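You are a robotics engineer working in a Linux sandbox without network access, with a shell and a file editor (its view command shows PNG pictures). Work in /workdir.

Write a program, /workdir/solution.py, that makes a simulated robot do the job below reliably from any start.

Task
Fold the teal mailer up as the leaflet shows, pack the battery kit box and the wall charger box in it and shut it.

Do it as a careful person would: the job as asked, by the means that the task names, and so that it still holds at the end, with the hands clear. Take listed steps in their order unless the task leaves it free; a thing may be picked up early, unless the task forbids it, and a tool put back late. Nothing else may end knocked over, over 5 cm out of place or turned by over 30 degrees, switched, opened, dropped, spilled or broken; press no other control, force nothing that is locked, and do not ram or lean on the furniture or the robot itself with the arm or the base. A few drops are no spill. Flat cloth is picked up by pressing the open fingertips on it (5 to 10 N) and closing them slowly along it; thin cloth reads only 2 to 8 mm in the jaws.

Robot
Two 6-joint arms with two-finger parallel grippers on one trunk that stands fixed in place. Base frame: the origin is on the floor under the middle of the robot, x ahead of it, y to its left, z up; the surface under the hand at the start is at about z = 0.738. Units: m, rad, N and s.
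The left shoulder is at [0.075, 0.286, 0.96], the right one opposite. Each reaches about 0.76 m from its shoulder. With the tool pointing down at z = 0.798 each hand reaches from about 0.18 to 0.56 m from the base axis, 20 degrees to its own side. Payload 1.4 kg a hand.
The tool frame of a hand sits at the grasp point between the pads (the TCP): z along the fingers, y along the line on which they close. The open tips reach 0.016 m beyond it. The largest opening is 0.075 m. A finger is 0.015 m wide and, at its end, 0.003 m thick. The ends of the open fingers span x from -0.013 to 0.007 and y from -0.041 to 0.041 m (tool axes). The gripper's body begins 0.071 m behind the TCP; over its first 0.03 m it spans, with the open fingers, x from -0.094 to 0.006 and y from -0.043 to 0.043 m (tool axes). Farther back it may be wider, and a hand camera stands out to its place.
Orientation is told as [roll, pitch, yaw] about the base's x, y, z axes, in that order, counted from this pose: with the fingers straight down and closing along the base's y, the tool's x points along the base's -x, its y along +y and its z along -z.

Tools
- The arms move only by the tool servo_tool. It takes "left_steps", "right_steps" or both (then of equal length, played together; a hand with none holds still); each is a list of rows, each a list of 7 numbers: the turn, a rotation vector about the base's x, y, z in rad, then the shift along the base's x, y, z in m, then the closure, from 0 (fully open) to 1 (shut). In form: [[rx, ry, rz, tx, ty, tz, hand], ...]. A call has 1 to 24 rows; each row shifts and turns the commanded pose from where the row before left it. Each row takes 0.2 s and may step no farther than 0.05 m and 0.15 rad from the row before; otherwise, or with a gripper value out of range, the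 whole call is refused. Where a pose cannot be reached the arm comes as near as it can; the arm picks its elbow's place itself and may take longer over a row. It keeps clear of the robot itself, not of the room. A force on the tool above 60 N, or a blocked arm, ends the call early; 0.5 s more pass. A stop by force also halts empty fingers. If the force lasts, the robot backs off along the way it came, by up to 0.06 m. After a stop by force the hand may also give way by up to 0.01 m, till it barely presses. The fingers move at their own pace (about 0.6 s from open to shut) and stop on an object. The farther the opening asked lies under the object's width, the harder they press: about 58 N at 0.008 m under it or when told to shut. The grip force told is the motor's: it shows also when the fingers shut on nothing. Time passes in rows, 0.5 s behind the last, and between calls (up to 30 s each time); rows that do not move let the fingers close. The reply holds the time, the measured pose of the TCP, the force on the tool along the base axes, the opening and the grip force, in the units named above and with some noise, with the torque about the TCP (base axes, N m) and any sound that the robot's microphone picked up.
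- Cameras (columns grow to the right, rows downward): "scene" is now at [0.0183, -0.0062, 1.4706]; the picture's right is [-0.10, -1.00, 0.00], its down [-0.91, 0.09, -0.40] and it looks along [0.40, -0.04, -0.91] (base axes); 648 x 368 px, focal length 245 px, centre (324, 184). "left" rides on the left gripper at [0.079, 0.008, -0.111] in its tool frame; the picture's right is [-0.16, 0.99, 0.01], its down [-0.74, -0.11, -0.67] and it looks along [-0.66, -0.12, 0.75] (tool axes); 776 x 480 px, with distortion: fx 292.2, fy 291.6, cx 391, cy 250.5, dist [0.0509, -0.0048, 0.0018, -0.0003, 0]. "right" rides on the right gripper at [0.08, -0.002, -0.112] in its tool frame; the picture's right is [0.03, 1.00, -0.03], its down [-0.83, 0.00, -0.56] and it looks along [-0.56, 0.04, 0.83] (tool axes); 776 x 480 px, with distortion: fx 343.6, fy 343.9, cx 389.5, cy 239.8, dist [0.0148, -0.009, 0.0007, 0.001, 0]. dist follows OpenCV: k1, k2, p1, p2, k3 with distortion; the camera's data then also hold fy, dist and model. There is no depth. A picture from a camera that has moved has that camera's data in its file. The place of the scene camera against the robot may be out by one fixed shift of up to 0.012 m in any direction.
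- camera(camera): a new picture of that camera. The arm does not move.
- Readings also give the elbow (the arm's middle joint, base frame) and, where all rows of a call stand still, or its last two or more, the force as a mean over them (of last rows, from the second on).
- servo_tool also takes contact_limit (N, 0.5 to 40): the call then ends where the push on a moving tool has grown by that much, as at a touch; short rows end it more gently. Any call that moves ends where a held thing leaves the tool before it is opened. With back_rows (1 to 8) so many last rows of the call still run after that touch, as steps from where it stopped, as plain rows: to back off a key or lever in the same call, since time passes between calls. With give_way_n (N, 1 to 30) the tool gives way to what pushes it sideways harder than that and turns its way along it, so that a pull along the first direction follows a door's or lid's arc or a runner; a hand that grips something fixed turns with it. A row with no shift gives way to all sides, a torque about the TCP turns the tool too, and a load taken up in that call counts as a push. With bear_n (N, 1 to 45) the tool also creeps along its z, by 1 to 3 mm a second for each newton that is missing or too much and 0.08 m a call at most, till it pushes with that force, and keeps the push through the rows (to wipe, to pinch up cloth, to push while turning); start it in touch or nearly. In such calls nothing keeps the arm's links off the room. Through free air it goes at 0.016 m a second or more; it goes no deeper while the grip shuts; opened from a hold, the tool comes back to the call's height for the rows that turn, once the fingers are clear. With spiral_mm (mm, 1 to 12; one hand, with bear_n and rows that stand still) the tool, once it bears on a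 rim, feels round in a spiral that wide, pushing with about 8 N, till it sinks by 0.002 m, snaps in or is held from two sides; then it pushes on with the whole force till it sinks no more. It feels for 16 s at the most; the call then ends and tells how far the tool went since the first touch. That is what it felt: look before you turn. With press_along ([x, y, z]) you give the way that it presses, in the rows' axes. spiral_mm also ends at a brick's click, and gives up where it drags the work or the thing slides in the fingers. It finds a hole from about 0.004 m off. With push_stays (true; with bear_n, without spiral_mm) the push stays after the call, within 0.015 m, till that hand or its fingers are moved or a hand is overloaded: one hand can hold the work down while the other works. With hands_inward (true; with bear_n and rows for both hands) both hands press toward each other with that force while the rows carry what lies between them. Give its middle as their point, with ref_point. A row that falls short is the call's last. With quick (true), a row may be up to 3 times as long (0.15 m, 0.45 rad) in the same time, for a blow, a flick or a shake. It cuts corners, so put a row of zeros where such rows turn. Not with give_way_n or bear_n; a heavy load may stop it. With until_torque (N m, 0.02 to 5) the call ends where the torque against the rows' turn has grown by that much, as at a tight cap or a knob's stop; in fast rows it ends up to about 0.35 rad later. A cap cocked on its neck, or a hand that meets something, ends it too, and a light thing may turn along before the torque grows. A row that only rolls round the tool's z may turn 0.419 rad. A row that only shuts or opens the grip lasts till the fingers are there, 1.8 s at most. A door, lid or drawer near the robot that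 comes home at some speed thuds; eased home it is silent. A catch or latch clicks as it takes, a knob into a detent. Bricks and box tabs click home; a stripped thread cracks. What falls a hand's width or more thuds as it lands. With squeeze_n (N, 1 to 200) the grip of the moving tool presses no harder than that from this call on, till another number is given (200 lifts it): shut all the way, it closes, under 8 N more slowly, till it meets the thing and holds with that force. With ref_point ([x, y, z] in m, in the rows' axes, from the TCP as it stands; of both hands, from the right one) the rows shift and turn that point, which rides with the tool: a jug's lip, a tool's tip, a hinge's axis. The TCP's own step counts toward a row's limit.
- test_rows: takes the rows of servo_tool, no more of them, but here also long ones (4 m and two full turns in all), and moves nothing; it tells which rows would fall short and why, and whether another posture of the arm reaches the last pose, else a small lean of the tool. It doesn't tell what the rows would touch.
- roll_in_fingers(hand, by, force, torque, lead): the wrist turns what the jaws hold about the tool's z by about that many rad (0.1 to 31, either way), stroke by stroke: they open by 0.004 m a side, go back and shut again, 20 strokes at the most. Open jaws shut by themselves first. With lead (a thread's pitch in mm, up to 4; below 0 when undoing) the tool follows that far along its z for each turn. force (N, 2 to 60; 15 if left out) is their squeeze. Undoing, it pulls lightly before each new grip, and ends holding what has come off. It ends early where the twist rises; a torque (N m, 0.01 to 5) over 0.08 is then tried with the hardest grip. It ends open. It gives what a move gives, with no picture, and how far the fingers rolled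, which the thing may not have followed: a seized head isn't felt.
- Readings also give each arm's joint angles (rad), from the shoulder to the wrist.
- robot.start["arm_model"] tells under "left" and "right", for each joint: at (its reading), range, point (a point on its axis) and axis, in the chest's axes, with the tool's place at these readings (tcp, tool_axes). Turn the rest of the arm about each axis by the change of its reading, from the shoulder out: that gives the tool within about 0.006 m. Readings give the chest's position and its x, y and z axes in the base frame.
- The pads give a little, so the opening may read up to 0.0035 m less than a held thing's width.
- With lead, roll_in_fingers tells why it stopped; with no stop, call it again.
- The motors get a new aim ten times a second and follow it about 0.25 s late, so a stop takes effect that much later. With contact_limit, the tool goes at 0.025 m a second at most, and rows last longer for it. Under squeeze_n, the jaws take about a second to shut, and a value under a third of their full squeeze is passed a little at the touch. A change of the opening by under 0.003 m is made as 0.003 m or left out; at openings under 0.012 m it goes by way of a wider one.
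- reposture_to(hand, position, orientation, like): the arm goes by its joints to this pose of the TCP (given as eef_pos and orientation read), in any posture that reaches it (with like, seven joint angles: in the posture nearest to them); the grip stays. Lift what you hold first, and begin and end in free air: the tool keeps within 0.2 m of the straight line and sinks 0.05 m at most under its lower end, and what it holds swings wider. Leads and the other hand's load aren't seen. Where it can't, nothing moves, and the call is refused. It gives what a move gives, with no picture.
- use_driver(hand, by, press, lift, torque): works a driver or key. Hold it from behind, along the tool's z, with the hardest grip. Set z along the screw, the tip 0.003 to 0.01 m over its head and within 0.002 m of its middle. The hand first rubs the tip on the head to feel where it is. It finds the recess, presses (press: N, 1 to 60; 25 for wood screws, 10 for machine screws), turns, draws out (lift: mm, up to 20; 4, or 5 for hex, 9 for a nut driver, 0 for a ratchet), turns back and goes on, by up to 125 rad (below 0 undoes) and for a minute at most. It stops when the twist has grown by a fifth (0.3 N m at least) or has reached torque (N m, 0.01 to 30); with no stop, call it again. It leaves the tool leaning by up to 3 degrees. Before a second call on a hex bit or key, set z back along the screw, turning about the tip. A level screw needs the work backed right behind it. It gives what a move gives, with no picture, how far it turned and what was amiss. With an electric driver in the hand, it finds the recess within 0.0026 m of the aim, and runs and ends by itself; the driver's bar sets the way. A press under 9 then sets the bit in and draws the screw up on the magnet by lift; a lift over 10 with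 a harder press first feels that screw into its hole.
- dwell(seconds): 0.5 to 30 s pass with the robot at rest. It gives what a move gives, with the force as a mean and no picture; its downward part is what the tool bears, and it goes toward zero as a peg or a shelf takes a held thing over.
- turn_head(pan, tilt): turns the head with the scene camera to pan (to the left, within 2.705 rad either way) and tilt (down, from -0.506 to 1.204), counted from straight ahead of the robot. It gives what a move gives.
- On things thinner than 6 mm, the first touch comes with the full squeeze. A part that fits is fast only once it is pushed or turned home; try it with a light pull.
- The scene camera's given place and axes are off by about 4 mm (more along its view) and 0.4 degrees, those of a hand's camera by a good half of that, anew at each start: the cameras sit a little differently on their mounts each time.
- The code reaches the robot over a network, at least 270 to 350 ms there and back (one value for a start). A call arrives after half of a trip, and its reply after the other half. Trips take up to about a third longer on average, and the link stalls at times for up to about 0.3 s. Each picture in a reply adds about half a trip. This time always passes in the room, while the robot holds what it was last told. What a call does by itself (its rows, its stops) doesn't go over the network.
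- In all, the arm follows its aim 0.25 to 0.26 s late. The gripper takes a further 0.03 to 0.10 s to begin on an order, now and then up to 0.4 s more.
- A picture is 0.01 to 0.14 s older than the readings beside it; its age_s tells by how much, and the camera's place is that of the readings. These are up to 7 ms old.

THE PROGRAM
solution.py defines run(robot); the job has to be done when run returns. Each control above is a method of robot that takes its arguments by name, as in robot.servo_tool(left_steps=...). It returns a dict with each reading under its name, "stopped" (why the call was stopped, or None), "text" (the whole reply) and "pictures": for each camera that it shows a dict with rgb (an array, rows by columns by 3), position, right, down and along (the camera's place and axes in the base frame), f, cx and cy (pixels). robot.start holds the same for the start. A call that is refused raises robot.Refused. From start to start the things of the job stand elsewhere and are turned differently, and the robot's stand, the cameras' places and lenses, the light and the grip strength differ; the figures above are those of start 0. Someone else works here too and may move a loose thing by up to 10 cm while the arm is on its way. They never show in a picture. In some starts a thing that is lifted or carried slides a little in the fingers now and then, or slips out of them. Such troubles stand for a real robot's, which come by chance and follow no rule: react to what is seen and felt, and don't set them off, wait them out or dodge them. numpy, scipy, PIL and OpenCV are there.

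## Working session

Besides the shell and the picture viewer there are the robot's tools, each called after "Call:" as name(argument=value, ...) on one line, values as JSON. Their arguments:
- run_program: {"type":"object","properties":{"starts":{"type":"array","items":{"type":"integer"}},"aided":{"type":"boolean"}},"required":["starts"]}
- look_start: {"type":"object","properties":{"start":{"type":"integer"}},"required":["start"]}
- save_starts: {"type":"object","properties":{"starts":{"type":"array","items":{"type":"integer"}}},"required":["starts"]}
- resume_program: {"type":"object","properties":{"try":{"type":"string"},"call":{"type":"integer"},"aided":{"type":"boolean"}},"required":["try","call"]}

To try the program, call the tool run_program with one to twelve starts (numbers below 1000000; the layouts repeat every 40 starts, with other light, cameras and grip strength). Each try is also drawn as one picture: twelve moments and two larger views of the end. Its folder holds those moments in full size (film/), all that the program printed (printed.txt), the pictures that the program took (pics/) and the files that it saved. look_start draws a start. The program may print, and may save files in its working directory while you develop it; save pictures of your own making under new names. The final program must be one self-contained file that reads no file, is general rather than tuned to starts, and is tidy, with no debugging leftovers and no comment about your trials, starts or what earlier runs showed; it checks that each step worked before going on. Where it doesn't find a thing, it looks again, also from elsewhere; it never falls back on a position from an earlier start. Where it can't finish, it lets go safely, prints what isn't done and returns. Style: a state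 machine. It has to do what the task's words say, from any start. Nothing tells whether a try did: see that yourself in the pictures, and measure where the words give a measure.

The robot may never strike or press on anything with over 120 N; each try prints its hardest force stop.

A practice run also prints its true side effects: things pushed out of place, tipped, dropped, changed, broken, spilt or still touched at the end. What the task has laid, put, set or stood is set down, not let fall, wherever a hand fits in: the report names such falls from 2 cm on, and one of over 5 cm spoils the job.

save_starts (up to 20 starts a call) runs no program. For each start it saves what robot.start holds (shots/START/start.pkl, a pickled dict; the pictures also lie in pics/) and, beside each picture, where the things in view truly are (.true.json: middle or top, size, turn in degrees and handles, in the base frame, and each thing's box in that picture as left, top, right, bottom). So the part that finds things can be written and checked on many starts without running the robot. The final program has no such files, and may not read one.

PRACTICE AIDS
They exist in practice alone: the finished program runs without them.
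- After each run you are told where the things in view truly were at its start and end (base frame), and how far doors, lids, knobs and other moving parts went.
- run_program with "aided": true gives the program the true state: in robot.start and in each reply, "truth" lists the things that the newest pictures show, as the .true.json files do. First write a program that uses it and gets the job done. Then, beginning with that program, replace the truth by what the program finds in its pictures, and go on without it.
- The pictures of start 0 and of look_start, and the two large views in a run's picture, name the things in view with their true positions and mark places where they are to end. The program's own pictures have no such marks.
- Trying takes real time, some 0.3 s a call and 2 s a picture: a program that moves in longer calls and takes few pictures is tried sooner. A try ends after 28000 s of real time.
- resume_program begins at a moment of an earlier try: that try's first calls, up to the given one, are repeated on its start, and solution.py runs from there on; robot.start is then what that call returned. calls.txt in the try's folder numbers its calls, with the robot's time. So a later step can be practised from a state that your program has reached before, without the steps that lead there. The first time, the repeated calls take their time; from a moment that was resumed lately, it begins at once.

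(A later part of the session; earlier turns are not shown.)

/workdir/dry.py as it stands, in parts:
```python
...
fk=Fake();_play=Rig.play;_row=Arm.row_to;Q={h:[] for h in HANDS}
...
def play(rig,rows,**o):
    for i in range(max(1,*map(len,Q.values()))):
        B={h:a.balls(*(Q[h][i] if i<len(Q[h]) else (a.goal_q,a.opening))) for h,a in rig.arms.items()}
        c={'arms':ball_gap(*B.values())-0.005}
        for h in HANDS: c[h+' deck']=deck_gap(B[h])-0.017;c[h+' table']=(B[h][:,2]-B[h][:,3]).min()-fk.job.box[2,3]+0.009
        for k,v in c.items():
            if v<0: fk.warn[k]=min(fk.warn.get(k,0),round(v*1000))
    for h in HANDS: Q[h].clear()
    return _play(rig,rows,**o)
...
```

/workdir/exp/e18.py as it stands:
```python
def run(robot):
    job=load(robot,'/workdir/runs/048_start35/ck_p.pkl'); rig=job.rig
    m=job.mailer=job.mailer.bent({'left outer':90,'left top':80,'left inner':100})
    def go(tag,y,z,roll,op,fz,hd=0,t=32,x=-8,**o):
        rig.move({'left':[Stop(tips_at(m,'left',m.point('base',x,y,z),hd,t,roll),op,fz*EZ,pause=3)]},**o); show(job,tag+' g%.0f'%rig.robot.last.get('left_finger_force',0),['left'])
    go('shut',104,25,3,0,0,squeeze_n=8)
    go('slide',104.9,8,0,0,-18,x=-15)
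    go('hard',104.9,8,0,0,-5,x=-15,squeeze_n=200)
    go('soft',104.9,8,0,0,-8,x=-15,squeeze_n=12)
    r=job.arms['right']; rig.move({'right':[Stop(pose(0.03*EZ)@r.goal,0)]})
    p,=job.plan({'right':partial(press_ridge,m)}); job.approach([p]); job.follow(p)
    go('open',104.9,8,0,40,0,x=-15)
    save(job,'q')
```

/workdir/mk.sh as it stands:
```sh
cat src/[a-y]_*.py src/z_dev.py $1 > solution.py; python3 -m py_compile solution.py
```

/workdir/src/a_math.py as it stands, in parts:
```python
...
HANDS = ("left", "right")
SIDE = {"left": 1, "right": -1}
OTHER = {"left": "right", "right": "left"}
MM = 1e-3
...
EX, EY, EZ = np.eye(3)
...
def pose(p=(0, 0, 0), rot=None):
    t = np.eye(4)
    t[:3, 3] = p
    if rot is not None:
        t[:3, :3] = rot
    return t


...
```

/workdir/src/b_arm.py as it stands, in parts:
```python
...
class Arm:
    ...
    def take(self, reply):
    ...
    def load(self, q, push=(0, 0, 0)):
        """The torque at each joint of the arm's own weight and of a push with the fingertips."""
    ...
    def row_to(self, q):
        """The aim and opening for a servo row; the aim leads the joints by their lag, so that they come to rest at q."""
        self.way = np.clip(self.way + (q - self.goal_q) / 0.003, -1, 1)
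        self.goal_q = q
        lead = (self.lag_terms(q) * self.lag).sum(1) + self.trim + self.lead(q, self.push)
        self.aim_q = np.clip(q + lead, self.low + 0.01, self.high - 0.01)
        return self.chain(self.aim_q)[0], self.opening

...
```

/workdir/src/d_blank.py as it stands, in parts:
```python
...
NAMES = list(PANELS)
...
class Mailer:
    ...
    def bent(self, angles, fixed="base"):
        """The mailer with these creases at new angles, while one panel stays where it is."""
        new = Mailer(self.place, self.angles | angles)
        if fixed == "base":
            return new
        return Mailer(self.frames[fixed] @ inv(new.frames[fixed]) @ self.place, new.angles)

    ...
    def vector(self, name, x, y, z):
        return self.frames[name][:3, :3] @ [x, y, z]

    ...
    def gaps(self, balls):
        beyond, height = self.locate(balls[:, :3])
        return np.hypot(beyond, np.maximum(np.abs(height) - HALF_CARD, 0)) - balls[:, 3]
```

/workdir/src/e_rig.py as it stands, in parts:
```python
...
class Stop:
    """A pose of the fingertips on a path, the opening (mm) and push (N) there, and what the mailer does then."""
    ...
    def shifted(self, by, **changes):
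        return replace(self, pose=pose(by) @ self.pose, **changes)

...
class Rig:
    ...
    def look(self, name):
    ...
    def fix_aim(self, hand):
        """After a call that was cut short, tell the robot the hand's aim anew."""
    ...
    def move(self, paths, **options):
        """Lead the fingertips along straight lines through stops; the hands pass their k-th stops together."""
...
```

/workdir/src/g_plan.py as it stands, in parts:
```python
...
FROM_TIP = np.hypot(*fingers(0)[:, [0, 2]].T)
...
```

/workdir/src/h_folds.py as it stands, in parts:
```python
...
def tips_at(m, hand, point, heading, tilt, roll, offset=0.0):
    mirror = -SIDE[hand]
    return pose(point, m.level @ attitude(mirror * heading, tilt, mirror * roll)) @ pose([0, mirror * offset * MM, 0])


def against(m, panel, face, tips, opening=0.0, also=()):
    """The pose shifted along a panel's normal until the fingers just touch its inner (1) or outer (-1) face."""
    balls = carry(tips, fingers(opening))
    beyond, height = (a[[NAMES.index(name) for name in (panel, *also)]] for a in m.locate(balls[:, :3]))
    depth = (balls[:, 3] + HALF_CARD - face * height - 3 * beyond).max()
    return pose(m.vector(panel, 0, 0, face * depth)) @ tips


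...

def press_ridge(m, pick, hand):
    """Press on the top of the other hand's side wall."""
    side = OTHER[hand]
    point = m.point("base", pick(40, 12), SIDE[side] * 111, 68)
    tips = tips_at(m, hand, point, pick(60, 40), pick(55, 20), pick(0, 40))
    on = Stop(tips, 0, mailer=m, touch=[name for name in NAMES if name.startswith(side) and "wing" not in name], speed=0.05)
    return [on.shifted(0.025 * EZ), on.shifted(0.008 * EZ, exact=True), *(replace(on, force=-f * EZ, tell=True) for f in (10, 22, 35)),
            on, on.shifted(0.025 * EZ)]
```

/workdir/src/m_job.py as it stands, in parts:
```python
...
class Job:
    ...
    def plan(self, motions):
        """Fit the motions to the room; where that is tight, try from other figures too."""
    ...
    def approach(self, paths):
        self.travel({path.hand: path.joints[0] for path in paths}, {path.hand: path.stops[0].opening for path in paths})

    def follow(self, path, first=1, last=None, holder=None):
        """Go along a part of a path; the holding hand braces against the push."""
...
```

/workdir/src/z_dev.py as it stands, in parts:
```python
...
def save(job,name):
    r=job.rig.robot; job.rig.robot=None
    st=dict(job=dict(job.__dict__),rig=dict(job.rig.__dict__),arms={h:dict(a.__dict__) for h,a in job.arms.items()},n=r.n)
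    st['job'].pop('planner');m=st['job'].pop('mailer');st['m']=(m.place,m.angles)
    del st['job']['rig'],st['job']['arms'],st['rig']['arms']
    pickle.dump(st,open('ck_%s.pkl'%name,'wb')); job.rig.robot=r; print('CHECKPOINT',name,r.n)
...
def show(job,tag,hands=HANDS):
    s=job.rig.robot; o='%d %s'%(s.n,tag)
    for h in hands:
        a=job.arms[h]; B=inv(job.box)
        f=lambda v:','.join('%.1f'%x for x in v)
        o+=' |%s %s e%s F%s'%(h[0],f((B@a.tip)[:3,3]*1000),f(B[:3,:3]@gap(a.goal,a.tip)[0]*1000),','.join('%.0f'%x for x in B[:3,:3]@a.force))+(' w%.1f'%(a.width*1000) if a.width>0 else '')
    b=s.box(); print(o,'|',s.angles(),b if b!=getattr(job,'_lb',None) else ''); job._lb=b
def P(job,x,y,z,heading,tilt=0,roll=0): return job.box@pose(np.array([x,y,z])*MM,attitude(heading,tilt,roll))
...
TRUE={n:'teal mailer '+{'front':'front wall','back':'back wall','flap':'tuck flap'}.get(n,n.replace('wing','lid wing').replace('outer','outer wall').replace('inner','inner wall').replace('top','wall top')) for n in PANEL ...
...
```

```bash
cd /workdir && python3 - <<'E'
s=open('src/h_folds.py').read()
s=s.replace("pick(40, 12), SIDE[side] * 111, 68)","pick(-46, 10), SIDE[side] * 111, 72)").replace("pick(60, 40), pick(55, 20), pick(0, 40))","pick(0, 30), pick(20, 20), pick(66, 12))")
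open('src/h_folds.py','w').write(s)
E
sed -i 's/t=32/t=18/; s/x=-15/x=-4/' exp/e18.py; sh mk.sh exp/e18.py; python3 dry.py
```

```text
plan r[-55,-26,22,58]D9@2 B14@5 c18.5
dry time 11 calls 209Traceback (most recent call last):
  File "/workdir/dry.py", line 41, in <module>
    with contextlib.redirect_stdout(out): run(fk)
                                          ~~~^^^^
  File "solution.py", line 1375, in run
  File "solution.py", line 1160, in plan
Trouble: there is no room for a motion
```

```bash
cd /workdir && python3 - <<'E'
s=open('src/h_folds.py').read()
a=s.index('def press_ridge')
s=s[:a]+'''def press_ridge(m, pick, hand):
    """Press on the top of the side wall."""
    point = m.point("base", pick(-8, 25), SIDE[hand] * 103, 72)
    tips = tips_at(m, hand, point, pick(80, 30), pick(15, 15), 0)
    on = Stop(tips, 30, mailer=m, touch=[name for name in NAMES if name.startswith(hand) and "wing" not in name], speed=0.05)
    return [on.shifted(0.025 * EZ), on.shifted(0.008 * EZ, exact=True), *(replace(on, force=-f * EZ, tell=True) for f in (6, 14, 25, 38)),
            on, on.shifted(0.025 * EZ)]


def stop_foot(m, pick, hand):
    side = OTHER[hand]
    tips = tips_at(m, hand, m.point("base", pick(-35, 10), SIDE[side] * 99, 6), pick(60, 40), pick(42, 15), pick(15, 30))
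    on = Stop(against(m, side + " inner", -1, tips), 0, mailer=m, touch=("base", "table", *[name for name in NAMES if name.startswith(side) and "wing" not in name]), speed=0.05)
    out = m.vector("base", 0, SIDE[side], 0)
    return [on.shifted(0.01 * EZ - 0.03 * out), on, replace(on, force=4 * out - 4 * EZ)]
'''
open('src/h_folds.py','w').write(s)
E
cat > exp/e18.py <<'E'
def run(robot):
    job=load(robot,'/workdir/runs/048_start35/ck_p.pkl'); rig=job.rig
    m=job.mailer=job.mailer.bent({'left outer':90,'left top':80,'left inner':100})
    def go(tag,y,z,roll,op,fz,fy=0,t=22,x=-8,**o):
        rig.move({'left':[Stop(tips_at(m,'left',m.point('base',x,y,z),0,t,roll),op,fz*EZ+fy*EY,pause=3)]},**o); show(job,tag+' g%.0f'%rig.robot.last.get('left_finger_force',0),['left'])
    go('shut',104,25,3,0,0,squeeze_n=8)
    go('slide',104.9,20,0,0,-14)
    go('hard',104.9,18,0,0,-5,squeeze_n=200)
    go('soft',104.9,18,0,0,-15,squeeze_n=20)
    go('slide',104.9,12,0,0,-34)
    go('hard',104.9,10,0,0,-5,squeeze_n=200)
    r=job.arms['right']; rig.move({'right':[Stop(pose(0.03*EZ)@r.goal,0)]})
    p,=job.plan({'right':partial(stop_foot,m)}); job.approach([p]); job.follow(p); show(job,'foot')
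    go('open',104.9,10,0,30,0)
    go('up',104.9,95,0,30,0)
    p,=job.plan({'left':partial(press_ridge,m)}); job.approach([p]); job.follow(p)
    rig.move({'right':[Stop(pose([0,-0.04,0.01])@r.goal,0)]}); show(job,'end'); rig.look('right')
    save(job,'q')
E
sh mk.sh exp/e18.py; python3 dry.py
```

```text
plan r[-32,24,36,45]M10@1 B21@2 c20.3
dry time 16 calls 211Traceback (most recent call last):
  File "/workdir/dry.py", line 41, in <module>
    with contextlib.redirect_stdout(out): run(fk)
                                          ~~~^^^^
  File "solution.py", line 1384, in run
  File "solution.py", line 1167, in plan
Trouble: there is no room for a motion
```

```bash
cd /workdir && cat >> src/z_dev.py <<'E'
def adopt(job,n):
    job.rig.robot.n=n
    for h,a in job.arms.items():
        a.take(job.rig.robot.start); a.push=np.zeros(3); a.trim[:]=0; a.goal_q=a.q; a.opening=round(a.width/MM); a.aim=a.row_to(a.q)[0]; job.rig.fix_aim(h)
E
cat > exp/e19.py <<'E'
def run(robot):
    job=load(robot,'/workdir/runs/048_start35/ck_p.pkl'); rig=job.rig; adopt(job,215)
    m=job.mailer=job.mailer.bent({'left outer':90,'left top':70,'left inner':110})
    def go(tag,y,z,roll,op,fz,fy=0,t=22,x=-8,**o):
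        rig.move({'left':[Stop(tips_at(m,'left',m.point('base',x,y,z),0,t,roll),op,fz*EZ+fy*EY,pause=3)]},**o); show(job,tag+' g%.0f'%rig.robot.last.get('left_finger_force',0),['left'])
    go('open',104.9,26,0,50,0); go('up',104.9,100,0,50,0)
    r=job.arms['right']; rig.move({'right':[Stop(pose(0.03*EZ)@r.goal,0),Stop(pose(0.1*EZ)@r.goal,0),Stop(P(job,-10,0,75,70,30),75)]}); rig.look('right')
    p,=job.plan({'left':partial(press_ridge,m)}); job.approach([p]); job.follow(p)
    show(job,'end'); rig.look('right')
    save(job,'q')
E
sh mk.sh exp/e19.py
```

```text
(no output)
```

Call:
resume_program(try="runs/048_start35", call=215, aided=true)

```text
start 35: the program ran to its end; ended at 563 s after 18 calls; force stops 0; side effects: none; picture: runs/050_start35/film.png
truly, at the start (base frame, m): teal mailer middle [0.415, 0.032, 0.749], turned -93.0 degrees; battery kit box middle [0.621, -0.221, 0.756], turned -160.0 degrees; teal mailer inside top [0.419, 0.032, 0.75], turned -93.0 degrees; wall charger box middle [0.401, -0.259, 0.761], turned 163.0 degrees; teal mailer right inner wall middle [0.403, -0.186, 0.749], turned to 0.0 degrees (shut 90.0, open 0.0); teal mailer right wall top middle [0.405, -0.148, 0.749], turned to 0.0 degrees (shut 90.0, open 0.0); teal mailer right front ear middle [0.308, -0.097, 0.749], turned to -0.0 degrees (shut 90.0, open 0.0); teal mailer right outer wall middle [0.407, -0.111, 0.749], turned to 0.0 degrees (shut 90.0, open 0.0); yellow cloth middle [0.463, 0.563, 0.766], its own corners [[0.547, 0.576, 0.753], [0.496, 0.514, 0.75], [0.377, 0.542, 0.748], [0.424, 0.676, 0.75]], 29% lying open; teal mailer left inner wall middle [0.428, 0.25, 0.749], turned to 0.0 degrees (shut 90.0, open 0.0); camera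 module middle [0.485, -0.385, 0.765], turned -106.0 degrees; teal mailer left wall top middle [0.426, 0.213, 0.749], turned to 0.0 degrees (shut 90.0, open 0.0); teal mailer left front ear middle [0.324, 0.173, 0.749], turned to -0.0 degrees (shut 90.0, open 0.0); teal mailer right back ear middle [0.507, -0.108, 0.749], turned to 0.0 degrees (shut 90.0, open 0.0); camera module middle [0.472, -0.432, 0.765], turned -106.0 degrees; teal mailer left outer wall middle [0.424, 0.175, 0.749], turned to 0.0 degrees (shut 90.0, open 0.0)
truly, at the end (base frame, m): teal mailer middle [0.417, 0.03, 0.749], turned -90.0 degrees; teal mailer inside top [0.421, 0.03, 0.75], turned -90.0 degrees; wall charger box middle [0.401, -0.259, 0.761], turned 164.0 degrees; teal mailer left wall top middle [0.417, 0.135, 0.819], turned to 69.5 degrees (shut 90.0, open 0.0); teal mailer left lid wing middle [0.496, 0.153, 0.883], turned to 1.4 degrees (shut 90.0, open 0.0); teal mailer left inner wall middle [0.417, 0.131, 0.786], turned to 108.9 degrees (shut 90.0, open 0.0); teal mailer front wall middle [0.347, 0.03, 0.783], turned to 83.9 degrees (shut 90.0, open 0.0); teal mailer left outer wall middle [0.417, 0.138, 0.783], turned to 89.8 degrees (shut 90.0, open 0.0); teal mailer left back ear middle [0.457, 0.135, 0.785], turned to 89.6 degrees (shut 90.0, open 0.0); teal mailer left front ear middle [0.376, 0.135, 0.785], turned to 89.6 degrees (shut 90.0, open 0.0); teal mailer back wall middle [0.487, 0.03, 0.783], turned to 83.9 degrees (shut 90.0, open 0.0); teal mailer lid middle [0.497, 0.03, 0.882], turned to 0.6 degrees (shut 90.0, open 0.0); teal mailer right front ear middle [0.377, -0.078, 0.785], turned to 84.6 degrees (shut 90.0, open 0.0); teal mailer right back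 ear middle [0.457, -0.076, 0.785], turned to 87.4 degrees (shut 90.0, open 0.0); teal mailer right lid wing middle [0.494, -0.093, 0.883], turned to 7.1 degrees (shut 90.0, open 0.0); teal mailer right outer wall middle [0.417, -0.113, 0.749], turned to 0.2 degrees (shut 90.0, open 0.0)
truly, parts that move: teal mailer right inner wall turns from 90 (shut) to 0 (open) degrees: 0 at the start, 0 to 0 on the way, 0 at the end; teal mailer right wall top turns from 90 (shut) to 0 (open) degrees: 0 at the start, -0.3 to 0 on the way, -0.3 at the end; teal mailer right front ear turns from 90 (shut) to 0 (open) degrees: -0 at the start, -0 to 84.6 on the way, 84.6 at the end; teal mailer right outer wall turns from 90 (shut) to 0 (open) degrees: 0 at the start, 0 to 0.2 on the way, 0.2 at the end; teal mailer left inner wall turns from 90 (shut) to 0 (open) degrees: 0 at the start, 0 to 110.2 on the way, 108.9 at the end; teal mailer left wall top turns from 90 (shut) to 0 (open) degrees: 0 at the start, 0 to 82.6 on the way, 69.5 at the end; teal mailer left front ear turns from 90 (shut) to 0 (open) degrees: -0 at the start, -0 to 90.1 on the way, 89.6 at the end; teal mailer right back ear turns from 90 (shut) to 0 (open) degrees: 0 at the start, 0 to 87.4 on the way, 87.4 at the end
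218 open g0 |l -10.4,106.3,26.1 e-2.4,1.4,0.1 F-2,1,1 w50.0 | F=84 B=84 lFE=90 lBE=90 lO=90 lT=69 lI=109 rFE=85 rBE=87 [0.417, 0.03, 0.749] -90.0 t0
219 up g0 |l -10.0,107.2,103.5 e-1.9,2.5,3.5 F-1,-0,-2 w50.0 |  
plan l[12,80,26] B0@1 c2.1
228 at |l 9.8,106.0,70.8 e-2.6,3.1,-1.2 F1,-0,14 w30.4 | rW=7 
229 at |l 10.4,106.2,71.6 e-2.1,3.2,-0.4 F1,-1,20 w30.4 |  
230 at |l 7.1,107.0,67.4 e-5.4,4.0,-4.7 F0,-1,28 w30.4 |  
231 at |l 7.3,106.8,68.2 e-5.2,3.9,-3.8 F0,-0,42 w30.4 |  
232 end |l 12.0,104.2,97.5 e-0.4,1.2,0.5 F-1,-1,-2 w30.4 |r -10.5,-0.0,74.0 e-0.5,-0.0,-1.0 F-2,-2,-0 w74.9 |  
CHECKPOINT q 233
```

```bash
cd /workdir && python3 - <<'E'
import cv2,glob
f=sorted(glob.glob('runs/050_start35/pics/*right.png'))[-1]
im=cv2.imread(f); print(f)
g=((im/255.)**0.6*255).astype('uint8')
cv2.imwrite('tmp/m.png',cv2.resize(g[180:400,250:540],None,fx=4,fy=4,interpolation=cv2.INTER_CUBIC))
E
```

```text
runs/050_start35/pics/284_right.png
```

View /workdir/tmp/m.png

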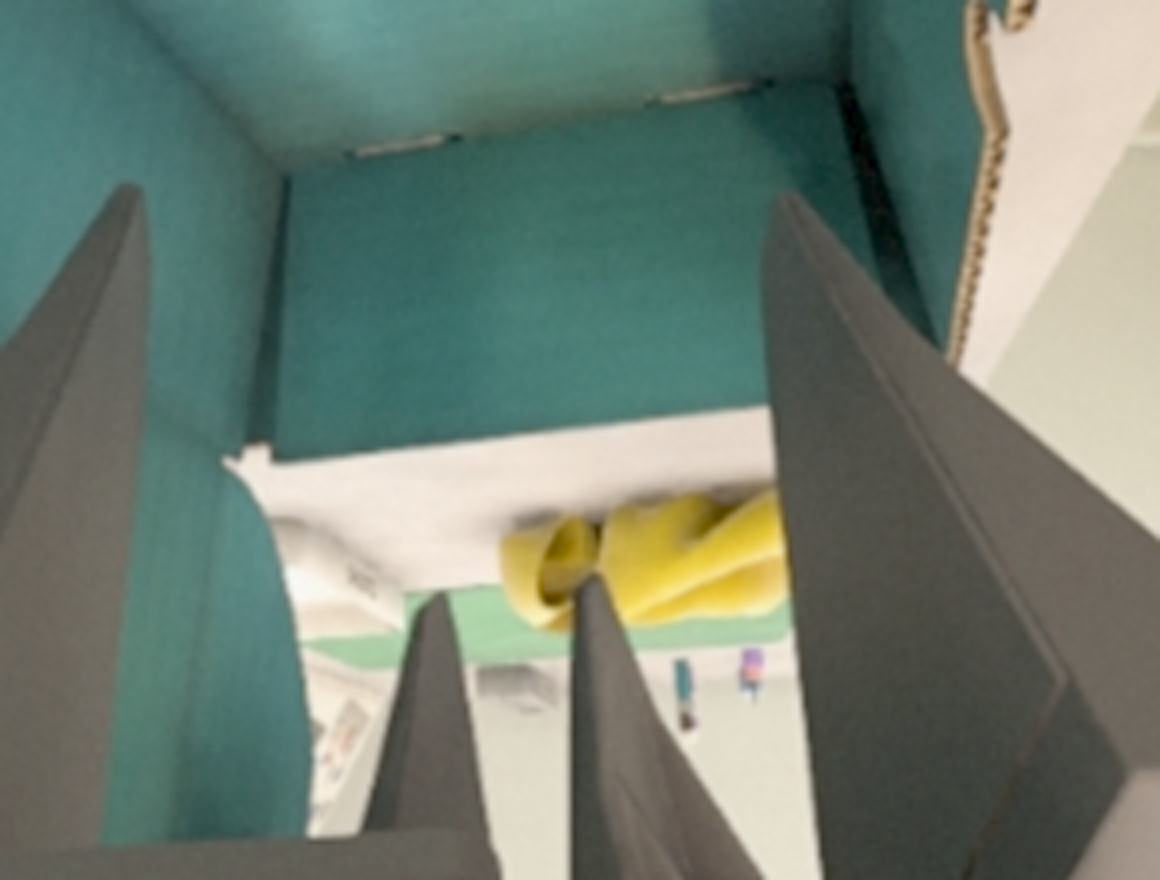

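```bash
cd /workdir && cat > exp/e19.py <<'E'
def run(robot):
    job=load(robot,'/workdir/runs/050_start35/ck_q.pkl'); rig=job.rig; m=job.mailer; S=rig.robot
    def go(tag,y,z,roll,op,fz,fy=0,t=22,x=-8,hd=0,**o):
        rig.move({'left':[Stop(tips_at(m,'left',m.point('base',x,y,z),hd,t,roll),op,fz*EZ+fy*EY,pause=3)]},**o)
        show(job,tag+' g%.0f'%S.last.get('left_finger_force',0)+str([S.truth.get(TRUE['left '+n],{}).get('now') for n in ('outer','top','inner')]),['left'])
    go('over',99,85,0,30,0,t=-5,hd=85,x=0)
    for f in (8,25,42): go('press',99,73,0,30,-f,t=-5,hd=85,x=0)
    go('over',99,95,0,30,0,t=-5,hd=85,x=0)
    go('over',105,95,0,40,0)
    go('down',105,7,0,40,0)
    go('shut',105,7,-6,0,0,squeeze_n=200)
    print(S.last['text'][-150:])
    go('open',105,7,0,40,0)
    go('over',105,95,0,40,0)
    save(job,'q')
E
sh mk.sh exp/e19.py; python3 dry.py
```

```text
dry time 28 calls 243!! 234 {'arms': -32}
!! 235 {'arms': -34}
!! 236 {'arms': -34}
!! 237 {'arms': -34}
!! 238 {'arms': -35}
!! 239 {'arms': -30}
!! 241 {'arms': -8}
!! 243 {'arms': -2}
```

Call:
resume_program(try="runs/050_start35", call=233, aided=true)

```text
start 35: the program crashed; ended at 565 s after 1 calls; force stops 0; side effects: none; picture: runs/051_start35/film.png
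truly, at the start (base frame, m): teal mailer middle [0.415, 0.032, 0.749], turned -93.0 degrees; battery kit box middle [0.621, -0.221, 0.756], turned -160.0 degrees; teal mailer inside top [0.419, 0.032, 0.75], turned -93.0 degrees; wall charger box middle [0.401, -0.259, 0.761], turned 163.0 degrees; teal mailer right inner wall middle [0.403, -0.186, 0.749], turned to 0.0 degrees (shut 90.0, open 0.0); teal mailer right wall top middle [0.405, -0.148, 0.749], turned to 0.0 degrees (shut 90.0, open 0.0); teal mailer right front ear middle [0.308, -0.097, 0.749], turned to -0.0 degrees (shut 90.0, open 0.0); teal mailer right outer wall middle [0.407, -0.111, 0.749], turned to 0.0 degrees (shut 90.0, open 0.0); yellow cloth middle [0.463, 0.563, 0.766], its own corners [[0.547, 0.576, 0.753], [0.496, 0.514, 0.75], [0.377, 0.542, 0.748], [0.424, 0.676, 0.75]], 29% lying open; teal mailer left inner wall middle [0.428, 0.25, 0.749], turned to 0.0 degrees (shut 90.0, open 0.0); camera module middle [0.485, -0.385, 0.765], turned -106.0 degrees; teal mailer left wall top middle [0.426, 0.213, 0.749], turned to 0.0 degrees (shut 90.0, open 0.0); teal mailer left front ear middle [0.324, 0.173, 0.749], turned to -0.0 degrees (shut 90.0, open 0.0); teal mailer right back ear middle [0.507, -0.108, 0.749], turned to 0.0 degrees (shut 90.0, open 0.0); camera module middle [0.472, -0.432, 0.765], turned -106.0 degrees; teal mailer left outer wall middle [0.424, 0.175, 0.749], turned to 0.0 degrees (shut 90.0, open 0.0)
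truly, at the end (base frame, m): teal mailer middle [0.417, 0.03, 0.749], turned -90.0 degrees; teal mailer inside top [0.421, 0.03, 0.75], turned -90.0 degrees; wall charger box middle [0.401, -0.259, 0.761], turned 164.0 degrees; teal mailer left wall top middle [0.417, 0.135, 0.819], turned to 69.5 degrees (shut 90.0, open 0.0); teal mailer left lid wing middle [0.496, 0.153, 0.883], turned to 1.4 degrees (shut 90.0, open 0.0); teal mailer front wall middle [0.347, 0.03, 0.783], turned to 83.9 degrees (shut 90.0, open 0.0); teal mailer right front ear middle [0.377, -0.078, 0.785], turned to 84.6 degrees (shut 90.0, open 0.0); teal mailer left inner wall middle [0.417, 0.131, 0.786], turned to 108.9 degrees (shut 90.0, open 0.0); teal mailer left back ear middle [0.457, 0.135, 0.785], turned to 89.6 degrees (shut 90.0, open 0.0); teal mailer left outer wall middle [0.417, 0.138, 0.783], turned to 89.8 degrees (shut 90.0, open 0.0); teal mailer left front ear middle [0.376, 0.135, 0.785], turned to 89.6 degrees (shut 90.0, open 0.0); teal mailer right back ear middle [0.457, -0.076, 0.785], turned to 87.4 degrees (shut 90.0, open 0.0); teal mailer back wall middle [0.487, 0.03, 0.783], turned to 83.9 degrees (shut 90.0, open 0.0); teal mailer lid middle [0.497, 0.03, 0.882], turned to 0.6 degrees (shut 90.0, open 0.0); teal mailer right outer wall middle [0.417, -0.113, 0.749], turned to 0.2 degrees (shut 90.0, open 0.0); teal mailer right lid wing middle [0.494, -0.093, 0.883], turned to 7.1 degrees (shut 90.0, open 0.0)
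truly, parts that move: teal mailer right inner wall turns from 90 (shut) to 0 (open) degrees: 0 at the start, 0 to 0 on the way, 0 at the end; teal mailer right wall top turns from 90 (shut) to 0 (open) degrees: 0 at the start, -0.3 to 0 on the way, -0.3 at the end; teal mailer right front ear turns from 90 (shut) to 0 (open) degrees: -0 at the start, -0 to 84.6 on the way, 84.6 at the end; teal mailer right outer wall turns from 90 (shut) to 0 (open) degrees: 0 at the start, 0 to 0.2 on the way, 0.2 at the end; teal mailer left inner wall turns from 90 (shut) to 0 (open) degrees: 0 at the start, 0 to 109.4 on the way, 108.9 at the end; teal mailer left wall top turns from 90 (shut) to 0 (open) degrees: 0 at the start, 0 to 69.6 on the way, 69.5 at the end; teal mailer left front ear turns from 90 (shut) to 0 (open) degrees: -0 at the start, -0 to 89.6 on the way, 89.6 at the end; teal mailer right back ear turns from 90 (shut) to 0 (open) degrees: 0 at the start, 0 to 87.4 on the way, 87.4 at the end
   [234] left hand out of reach, approached as far as the arm can: row 5 (row 5: the arm would meet the other arm; short by 0.003 m and 0.07 rad)
cut [('left', array([-0.9,  7. ,  5.2])), ('right', array([-0.5, -5.6, -3.8]))]
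Traceback (most recent call last):
  File "solution.py", line 1381, in run
    go('over',99,85,0,30,0,t=-5,hd=85,x=0)
    ~~^^^^^^^^^^^^^^^^^^^^^^^^^^^^^^^^^^^^
  File "solution.py", line 1379, in go
    rig.move({'left':[Stop(tips_at(m,'left',m.point('base',x,y,z),hd,t,roll),op,fz*EZ+fy*EY,pause=3)]},**o)
    ~~~~~~~~^^^^^^^^^^^^^^^^^^^^^^^^^^^^^^^^^^^^^^^^^^^^^^^^^^^^^^^^^^^^^^^^^^^^^^^^^^^^^^^^^^^^^^^^^^^^^^^
  File "solution.py", line 695, in move
    self.play(rows, **options)
    ~~~~~~~~~^^^^^^^^^^^^^^^^^
  File "solution.py", line 657, in play
    raise Trouble(why)
<run_path>.Trouble: left hand out of reach, approached as far as the arm can: row 5 (row 5: the arm would meet the other arm; short by 0.003 m and 0.07 rad)
```

```bash
cd /workdir && sed -i "s/    go('over',99,85/    rig.swing({'right':[job.arms['right'].reach(P(job,-10,-80,130,70,30))[0]]})\n    go('over',99,85/" exp/e19.py; sh mk.sh exp/e19.py; python3 dry.py
```

```text
dry time 30 calls 244
```

Call:
resume_program(try="runs/050_start35", call=233, aided=true)

```text
start 35: the program crashed; ended at 571 s after 3 calls; force stops 0; side effects: post box flap is still touched; picture: runs/052_start35/film.png
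truly, at the start (base frame, m): teal mailer middle [0.415, 0.032, 0.749], turned -93.0 degrees; battery kit box middle [0.621, -0.221, 0.756], turned -160.0 degrees; teal mailer inside top [0.419, 0.032, 0.75], turned -93.0 degrees; wall charger box middle [0.401, -0.259, 0.761], turned 163.0 degrees; teal mailer right inner wall middle [0.403, -0.186, 0.749], turned to 0.0 degrees (shut 90.0, open 0.0); teal mailer right wall top middle [0.405, -0.148, 0.749], turned to 0.0 degrees (shut 90.0, open 0.0); teal mailer right front ear middle [0.308, -0.097, 0.749], turned to -0.0 degrees (shut 90.0, open 0.0); teal mailer right outer wall middle [0.407, -0.111, 0.749], turned to 0.0 degrees (shut 90.0, open 0.0); yellow cloth middle [0.463, 0.563, 0.766], its own corners [[0.547, 0.576, 0.753], [0.496, 0.514, 0.75], [0.377, 0.542, 0.748], [0.424, 0.676, 0.75]], 29% lying open; teal mailer left inner wall middle [0.428, 0.25, 0.749], turned to 0.0 degrees (shut 90.0, open 0.0); camera module middle [0.485, -0.385, 0.765], turned -106.0 degrees; teal mailer left wall top middle [0.426, 0.213, 0.749], turned to 0.0 degrees (shut 90.0, open 0.0); teal mailer left front ear middle [0.324, 0.173, 0.749], turned to -0.0 degrees (shut 90.0, open 0.0); teal mailer right back ear middle [0.507, -0.108, 0.749], turned to 0.0 degrees (shut 90.0, open 0.0); camera module middle [0.472, -0.432, 0.765], turned -106.0 degrees; teal mailer left outer wall middle [0.424, 0.175, 0.749], turned to 0.0 degrees (shut 90.0, open 0.0)
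truly, at the end (base frame, m): teal mailer middle [0.418, 0.03, 0.752], turned -91.0 degrees; battery kit box middle [0.62, -0.218, 0.756], turned -160.0 degrees; teal mailer inside top [0.422, 0.03, 0.753], turned -91.0 degrees; wall charger box middle [0.401, -0.259, 0.761], turned 164.0 degrees; teal mailer left wall top middle [0.422, 0.135, 0.822], turned to 69.4 degrees (shut 90.0, open 0.0); teal mailer left lid wing middle [0.506, 0.152, 0.882], turned to 1.4 degrees (shut 90.0, open 0.0); teal mailer left back ear middle [0.461, 0.135, 0.786], turned to 89.6 degrees (shut 90.0, open 0.0); teal mailer left inner wall middle [0.421, 0.131, 0.789], turned to 108.8 degrees (shut 90.0, open 0.0); teal mailer left outer wall middle [0.421, 0.138, 0.786], turned to 89.8 degrees (shut 90.0, open 0.0); teal mailer lid middle [0.505, 0.029, 0.881], turned to 0.1 degrees (shut 90.0, open 0.0); teal mailer right lid wing middle [0.5, -0.094, 0.883], turned to 7.1 degrees (shut 90.0, open 0.0); teal mailer back wall middle [0.49, 0.029, 0.783], turned to 83.8 degrees (shut 90.0, open 0.0); teal mailer right front ear middle [0.378, -0.077, 0.789], turned to 84.6 degrees (shut 90.0, open 0.0); teal mailer left front ear middle [0.381, 0.135, 0.789], turned to 89.6 degrees (shut 90.0, open 0.0); teal mailer right back ear middle [0.459, -0.077, 0.786], turned to 87.4 degrees (shut 90.0, open 0.0); teal mailer front wall middle [0.35, 0.031, 0.789], turned to 83.9 degrees (shut 90.0, open 0.0)
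truly, parts that move: teal mailer right inner wall turns from 90 (shut) to 0 (open) degrees: 0 at the start, 0 to 0 on the way, 0 at the end; teal mailer right wall top turns from 90 (shut) to 0 (open) degrees: 0 at the start, 0 to 0 on the way, 0 at the end; teal mailer right front ear turns from 90 (shut) to 0 (open) degrees: -0 at the start, -0 to 84.6 on the way, 84.6 at the end; teal mailer right outer wall turns from 90 (shut) to 0 (open) degrees: 0 at the start, 0 to 0.2 on the way, 0.2 at the end; teal mailer left inner wall turns from 90 (shut) to 0 (open) degrees: 0 at the start, 0 to 108.9 on the way, 108.8 at the end; teal mailer left wall top turns from 90 (shut) to 0 (open) degrees: 0 at the start, 0 to 69.5 on the way, 69.4 at the end; teal mailer left front ear turns from 90 (shut) to 0 (open) degrees: -0 at the start, -0 to 89.6 on the way, 89.6 at the end; teal mailer right back ear turns from 90 (shut) to 0 (open) degrees: 0 at the start, 0 to 87.4 on the way, 87.4 at the end
   [235] the left forearm leant on something, up to 9 N
235 over g0[89.8, 69.5, 108.9] |l 24.6,91.5,101.2 e24.6,-7.5,16.2 F-3,3,1 w30.4 | F=84 B=84 lFE=90 lBE=90 lO=90 lT=70 lI=109 rFE=85 rBE=87 rW=7 [0.418, 0.03, 0.751] -91.0 t1
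   [236] the left forearm leant on something, up to 12 N
   [236] stops so far: 1
   [236] stopped in row 7 (left hand): the arm was blocked (forearm on something outside); the commanded pose is now the measured one
cut [('left', array([0.4, 1.5, 4.6])), ('right', array([ 3.1,  1.9, -0.2]))]
Traceback (most recent call last):
  File "solution.py", line 1383, in run
    for f in (8,25,42): go('press',99,73,0,30,-f,t=-5,hd=85,x=0)
                        ~~^^^^^^^^^^^^^^^^^^^^^^^^^^^^^^^^^^^^^^
  File "solution.py", line 1379, in go
    rig.move({'left':[Stop(tips_at(m,'left',m.point('base',x,y,z),hd,t,roll),op,fz*EZ+fy*EY,pause=3)]},**o)
    ~~~~~~~~^^^^^^^^^^^^^^^^^^^^^^^^^^^^^^^^^^^^^^^^^^^^^^^^^^^^^^^^^^^^^^^^^^^^^^^^^^^^^^^^^^^^^^^^^^^^^^^
  File "solution.py", line 695, in move
    self.play(rows, **options)
    ~~~~~~~~~^^^^^^^^^^^^^^^^^
  File "solution.py", line 657, in play
    raise Trouble(why)
<run_path>.Trouble: stopped in row 7 (left hand): the arm was blocked (forearm on something outside); the commanded pose is now the measured one
```

```bash
cd /workdir && python3 - <<'E'
s=open('dry.py').read()
s=s.replace("        for k,v in c.items():","        for h in HANDS: c[h+' mailer']=fk.job.mailer.gaps(B[h][len(FROM_TIP):]).min()+0.002 if not os.environ.get('NOM') else 1\n        for k,v in c.items():")
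open('dry.py','w').write(s)
E
sed -i "s/,0,30,0,t=-5,hd=85/,-22,0,0,t=-3,hd=90/; s/,0,30,-f,t=-5,hd=85/,-22,0,-f,t=-3,hd=90/" exp/e19.py; sh mk.sh exp/e19.py; python3 dry.py
```

```text
dry time 30 calls 244
```

Call:
resume_program(try="runs/050_start35", call=233, aided=true)

```text
start 35: the program ran to its end; ended at 595 s after 11 calls; force stops 0; side effects: post box left side is still touched; post box left inner is still touched; post box front is still touched; picture: runs/053_start35/film.png
truly, at the start (base frame, m): teal mailer middle [0.415, 0.032, 0.749], turned -93.0 degrees; battery kit box middle [0.621, -0.221, 0.756], turned -160.0 degrees; teal mailer inside top [0.419, 0.032, 0.75], turned -93.0 degrees; wall charger box middle [0.401, -0.259, 0.761], turned 163.0 degrees; teal mailer right inner wall middle [0.403, -0.186, 0.749], turned to 0.0 degrees (shut 90.0, open 0.0); teal mailer right wall top middle [0.405, -0.148, 0.749], turned to 0.0 degrees (shut 90.0, open 0.0); teal mailer right front ear middle [0.308, -0.097, 0.749], turned to -0.0 degrees (shut 90.0, open 0.0); teal mailer right outer wall middle [0.407, -0.111, 0.749], turned to 0.0 degrees (shut 90.0, open 0.0); yellow cloth middle [0.463, 0.563, 0.766], its own corners [[0.547, 0.576, 0.753], [0.496, 0.514, 0.75], [0.377, 0.542, 0.748], [0.424, 0.676, 0.75]], 29% lying open; teal mailer left inner wall middle [0.428, 0.25, 0.749], turned to 0.0 degrees (shut 90.0, open 0.0); camera module middle [0.485, -0.385, 0.765], turned -106.0 degrees; teal mailer left wall top middle [0.426, 0.213, 0.749], turned to 0.0 degrees (shut 90.0, open 0.0); teal mailer left front ear middle [0.324, 0.173, 0.749], turned to -0.0 degrees (shut 90.0, open 0.0); teal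 mailer right back ear middle [0.507, -0.108, 0.749], turned to 0.0 degrees (shut 90.0, open 0.0); camera module middle [0.472, -0.432, 0.765], turned -106.0 degrees; teal mailer left outer wall middle [0.424, 0.175, 0.749], turned to 0.0 degrees (shut 90.0, open 0.0)
truly, at the end (base frame, m): teal mailer middle [0.389, 0.046, 0.793], turned -94.0 degrees; battery kit box middle [0.62, -0.218, 0.756], turned -160.0 degrees; teal mailer inside top [0.393, 0.046, 0.792], turned -94.0 degrees; wall charger box middle [0.401, -0.263, 0.761], turned 169.0 degrees; teal mailer left front ear middle [0.384, 0.15, 0.851], turned to 89.0 degrees (shut 90.0, open 0.0); teal mailer left inner wall middle [0.424, 0.124, 0.838], turned to 79.8 degrees (shut 90.0, open 0.0); teal mailer left wall top middle [0.437, 0.151, 0.856], turned to 54.5 degrees (shut 90.0, open 0.0); teal mailer left outer wall middle [0.416, 0.154, 0.826], turned to 86.2 degrees (shut 90.0, open 0.0); teal mailer right front ear middle [0.37, -0.063, 0.841], turned to 84.1 degrees (shut 90.0, open 0.0); teal mailer left back ear middle [0.45, 0.148, 0.804], turned to 89.0 degrees (shut 90.0, open 0.0); teal mailer front wall middle [0.351, 0.046, 0.861], turned to 83.4 degrees (shut 90.0, open 0.0); teal mailer right back ear middle [0.436, -0.063, 0.794], turned to 87.0 degrees (shut 90.0, open 0.0); teal mailer right outer wall middle [0.381, -0.096, 0.788], turned to 3.3 degrees (shut 90.0, open 0.0); teal mailer right lid wing middle [0.524, -0.088, 0.85], turned to 7.0 degrees (shut 90.0, open 0.0); teal mailer right wall top middle [0.38, -0.134, 0.788], turned to 1.0 degrees (shut 90.0, open 0.0); teal mailer left lid wing middle [0.542, 0.157, 0.86], turned to 1.3 degrees (shut 90.0, open 0.0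)
truly, parts that move: teal mailer right inner wall turns from 90 (shut) to 0 (open) degrees: 0 at the start, 0 to 0 on the way, 0 at the end; teal mailer right wall top turns from 90 (shut) to 0 (open) degrees: 0 at the start, 0 to 1 on the way, 1 at the end; teal mailer right front ear turns from 90 (shut) to 0 (open) degrees: -0 at the start, -0 to 84.6 on the way, 84.1 at the end; teal mailer right outer wall turns from 90 (shut) to 0 (open) degrees: 0 at the start, 0 to 3.3 on the way, 3.3 at the end; teal mailer left inner wall turns from 90 (shut) to 0 (open) degrees: 0 at the start, 0 to 112.3 on the way, 79.8 at the end; teal mailer left wall top turns from 90 (shut) to 0 (open) degrees: 0 at the start, 0 to 70.3 on the way, 54.5 at the end; teal mailer left front ear turns from 90 (shut) to 0 (open) degrees: -0 at the start, -0 to 90 on the way, 89 at the end; teal mailer right back ear turns from 90 (shut) to 0 (open) degrees: 0 at the start, 0 to 87.4 on the way, 87 at the end
235 over g44[89.8, 69.5, 108.9] |l -1.2,100.2,81.1 e-1.3,1.3,-4.0 F0,0,1 | F=84 B=84 lFE=90 lBE=90 lO=90 lT=70 lI=109 rFE=85 rBE=87 rW=7 
236 press g44[89.8, 69.7, 108.7] |l -4.6,102.3,71.2 e-4.7,3.2,-1.8 F-1,-0,13 |  
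237 press g44[89.8, 70.0, 108.3] |l -7.1,105.0,67.8 e-7.2,6.0,-5.2 F-0,0,28 |  
238 press g44[89.8, 70.3, 108.0] |l -6.3,105.6,69.5 e-6.3,6.6,-3.5 F1,0,45 |  
239 over g45[89.8, 69.6, 108.6] |l -0.2,102.0,96.8 e-0.1,3.1,1.8 F0,-0,-1 |  [0.414, 0.031, 0.749] -89.0 t0
240 over g0[89.8, 69.6, 108.6] |l -9.0,105.2,93.9 e-1.0,0.2,-1.1 F3,-2,-0 w39.9 |  
241 down g0[89.8, 69.4, 108.8] |l -11.5,106.7,2.8 e-3.5,1.7,-4.2 F-0,0,2 w39.9 |  
242 shut g58[90.3, 67.7, 112.3] |l -4.1,97.9,9.0 e3.9,-7.1,2.0 F-1,2,4 w8.8 | lT=68 lI=112 [0.415, 0.022, 0.751] -92.0 t1
618, -1.571]
chest position: [-0.0, 0.0, 0.9599]
chest axes: [[1.0, 0.0, 0.0], [0.0, 1.0, -0.0001], [0.0, 0.0001, 1.0]]
head pan, tilt: [0.201, 1.051]
243 open g0[88.2, 62.9, 89.5] |l -8.5,105.1,6.5 e-0.5,0.1,-0.5 F3,-2,0 w40.3 | lO=88 lT=63 lI=90 [0.413, 0.044, 0.749] -92.0 t0
244 over g1[86.3, 54.5, 79.8] |l -10.5,106.9,94.8 e-2.5,1.9,-0.2 F-0,-0,-2 w39.9 | lO=86 lT=54 lI=80 rO=3 [0.389, 0.046, 0.793] -94.0 t35
CHECKPOINT q 244
```

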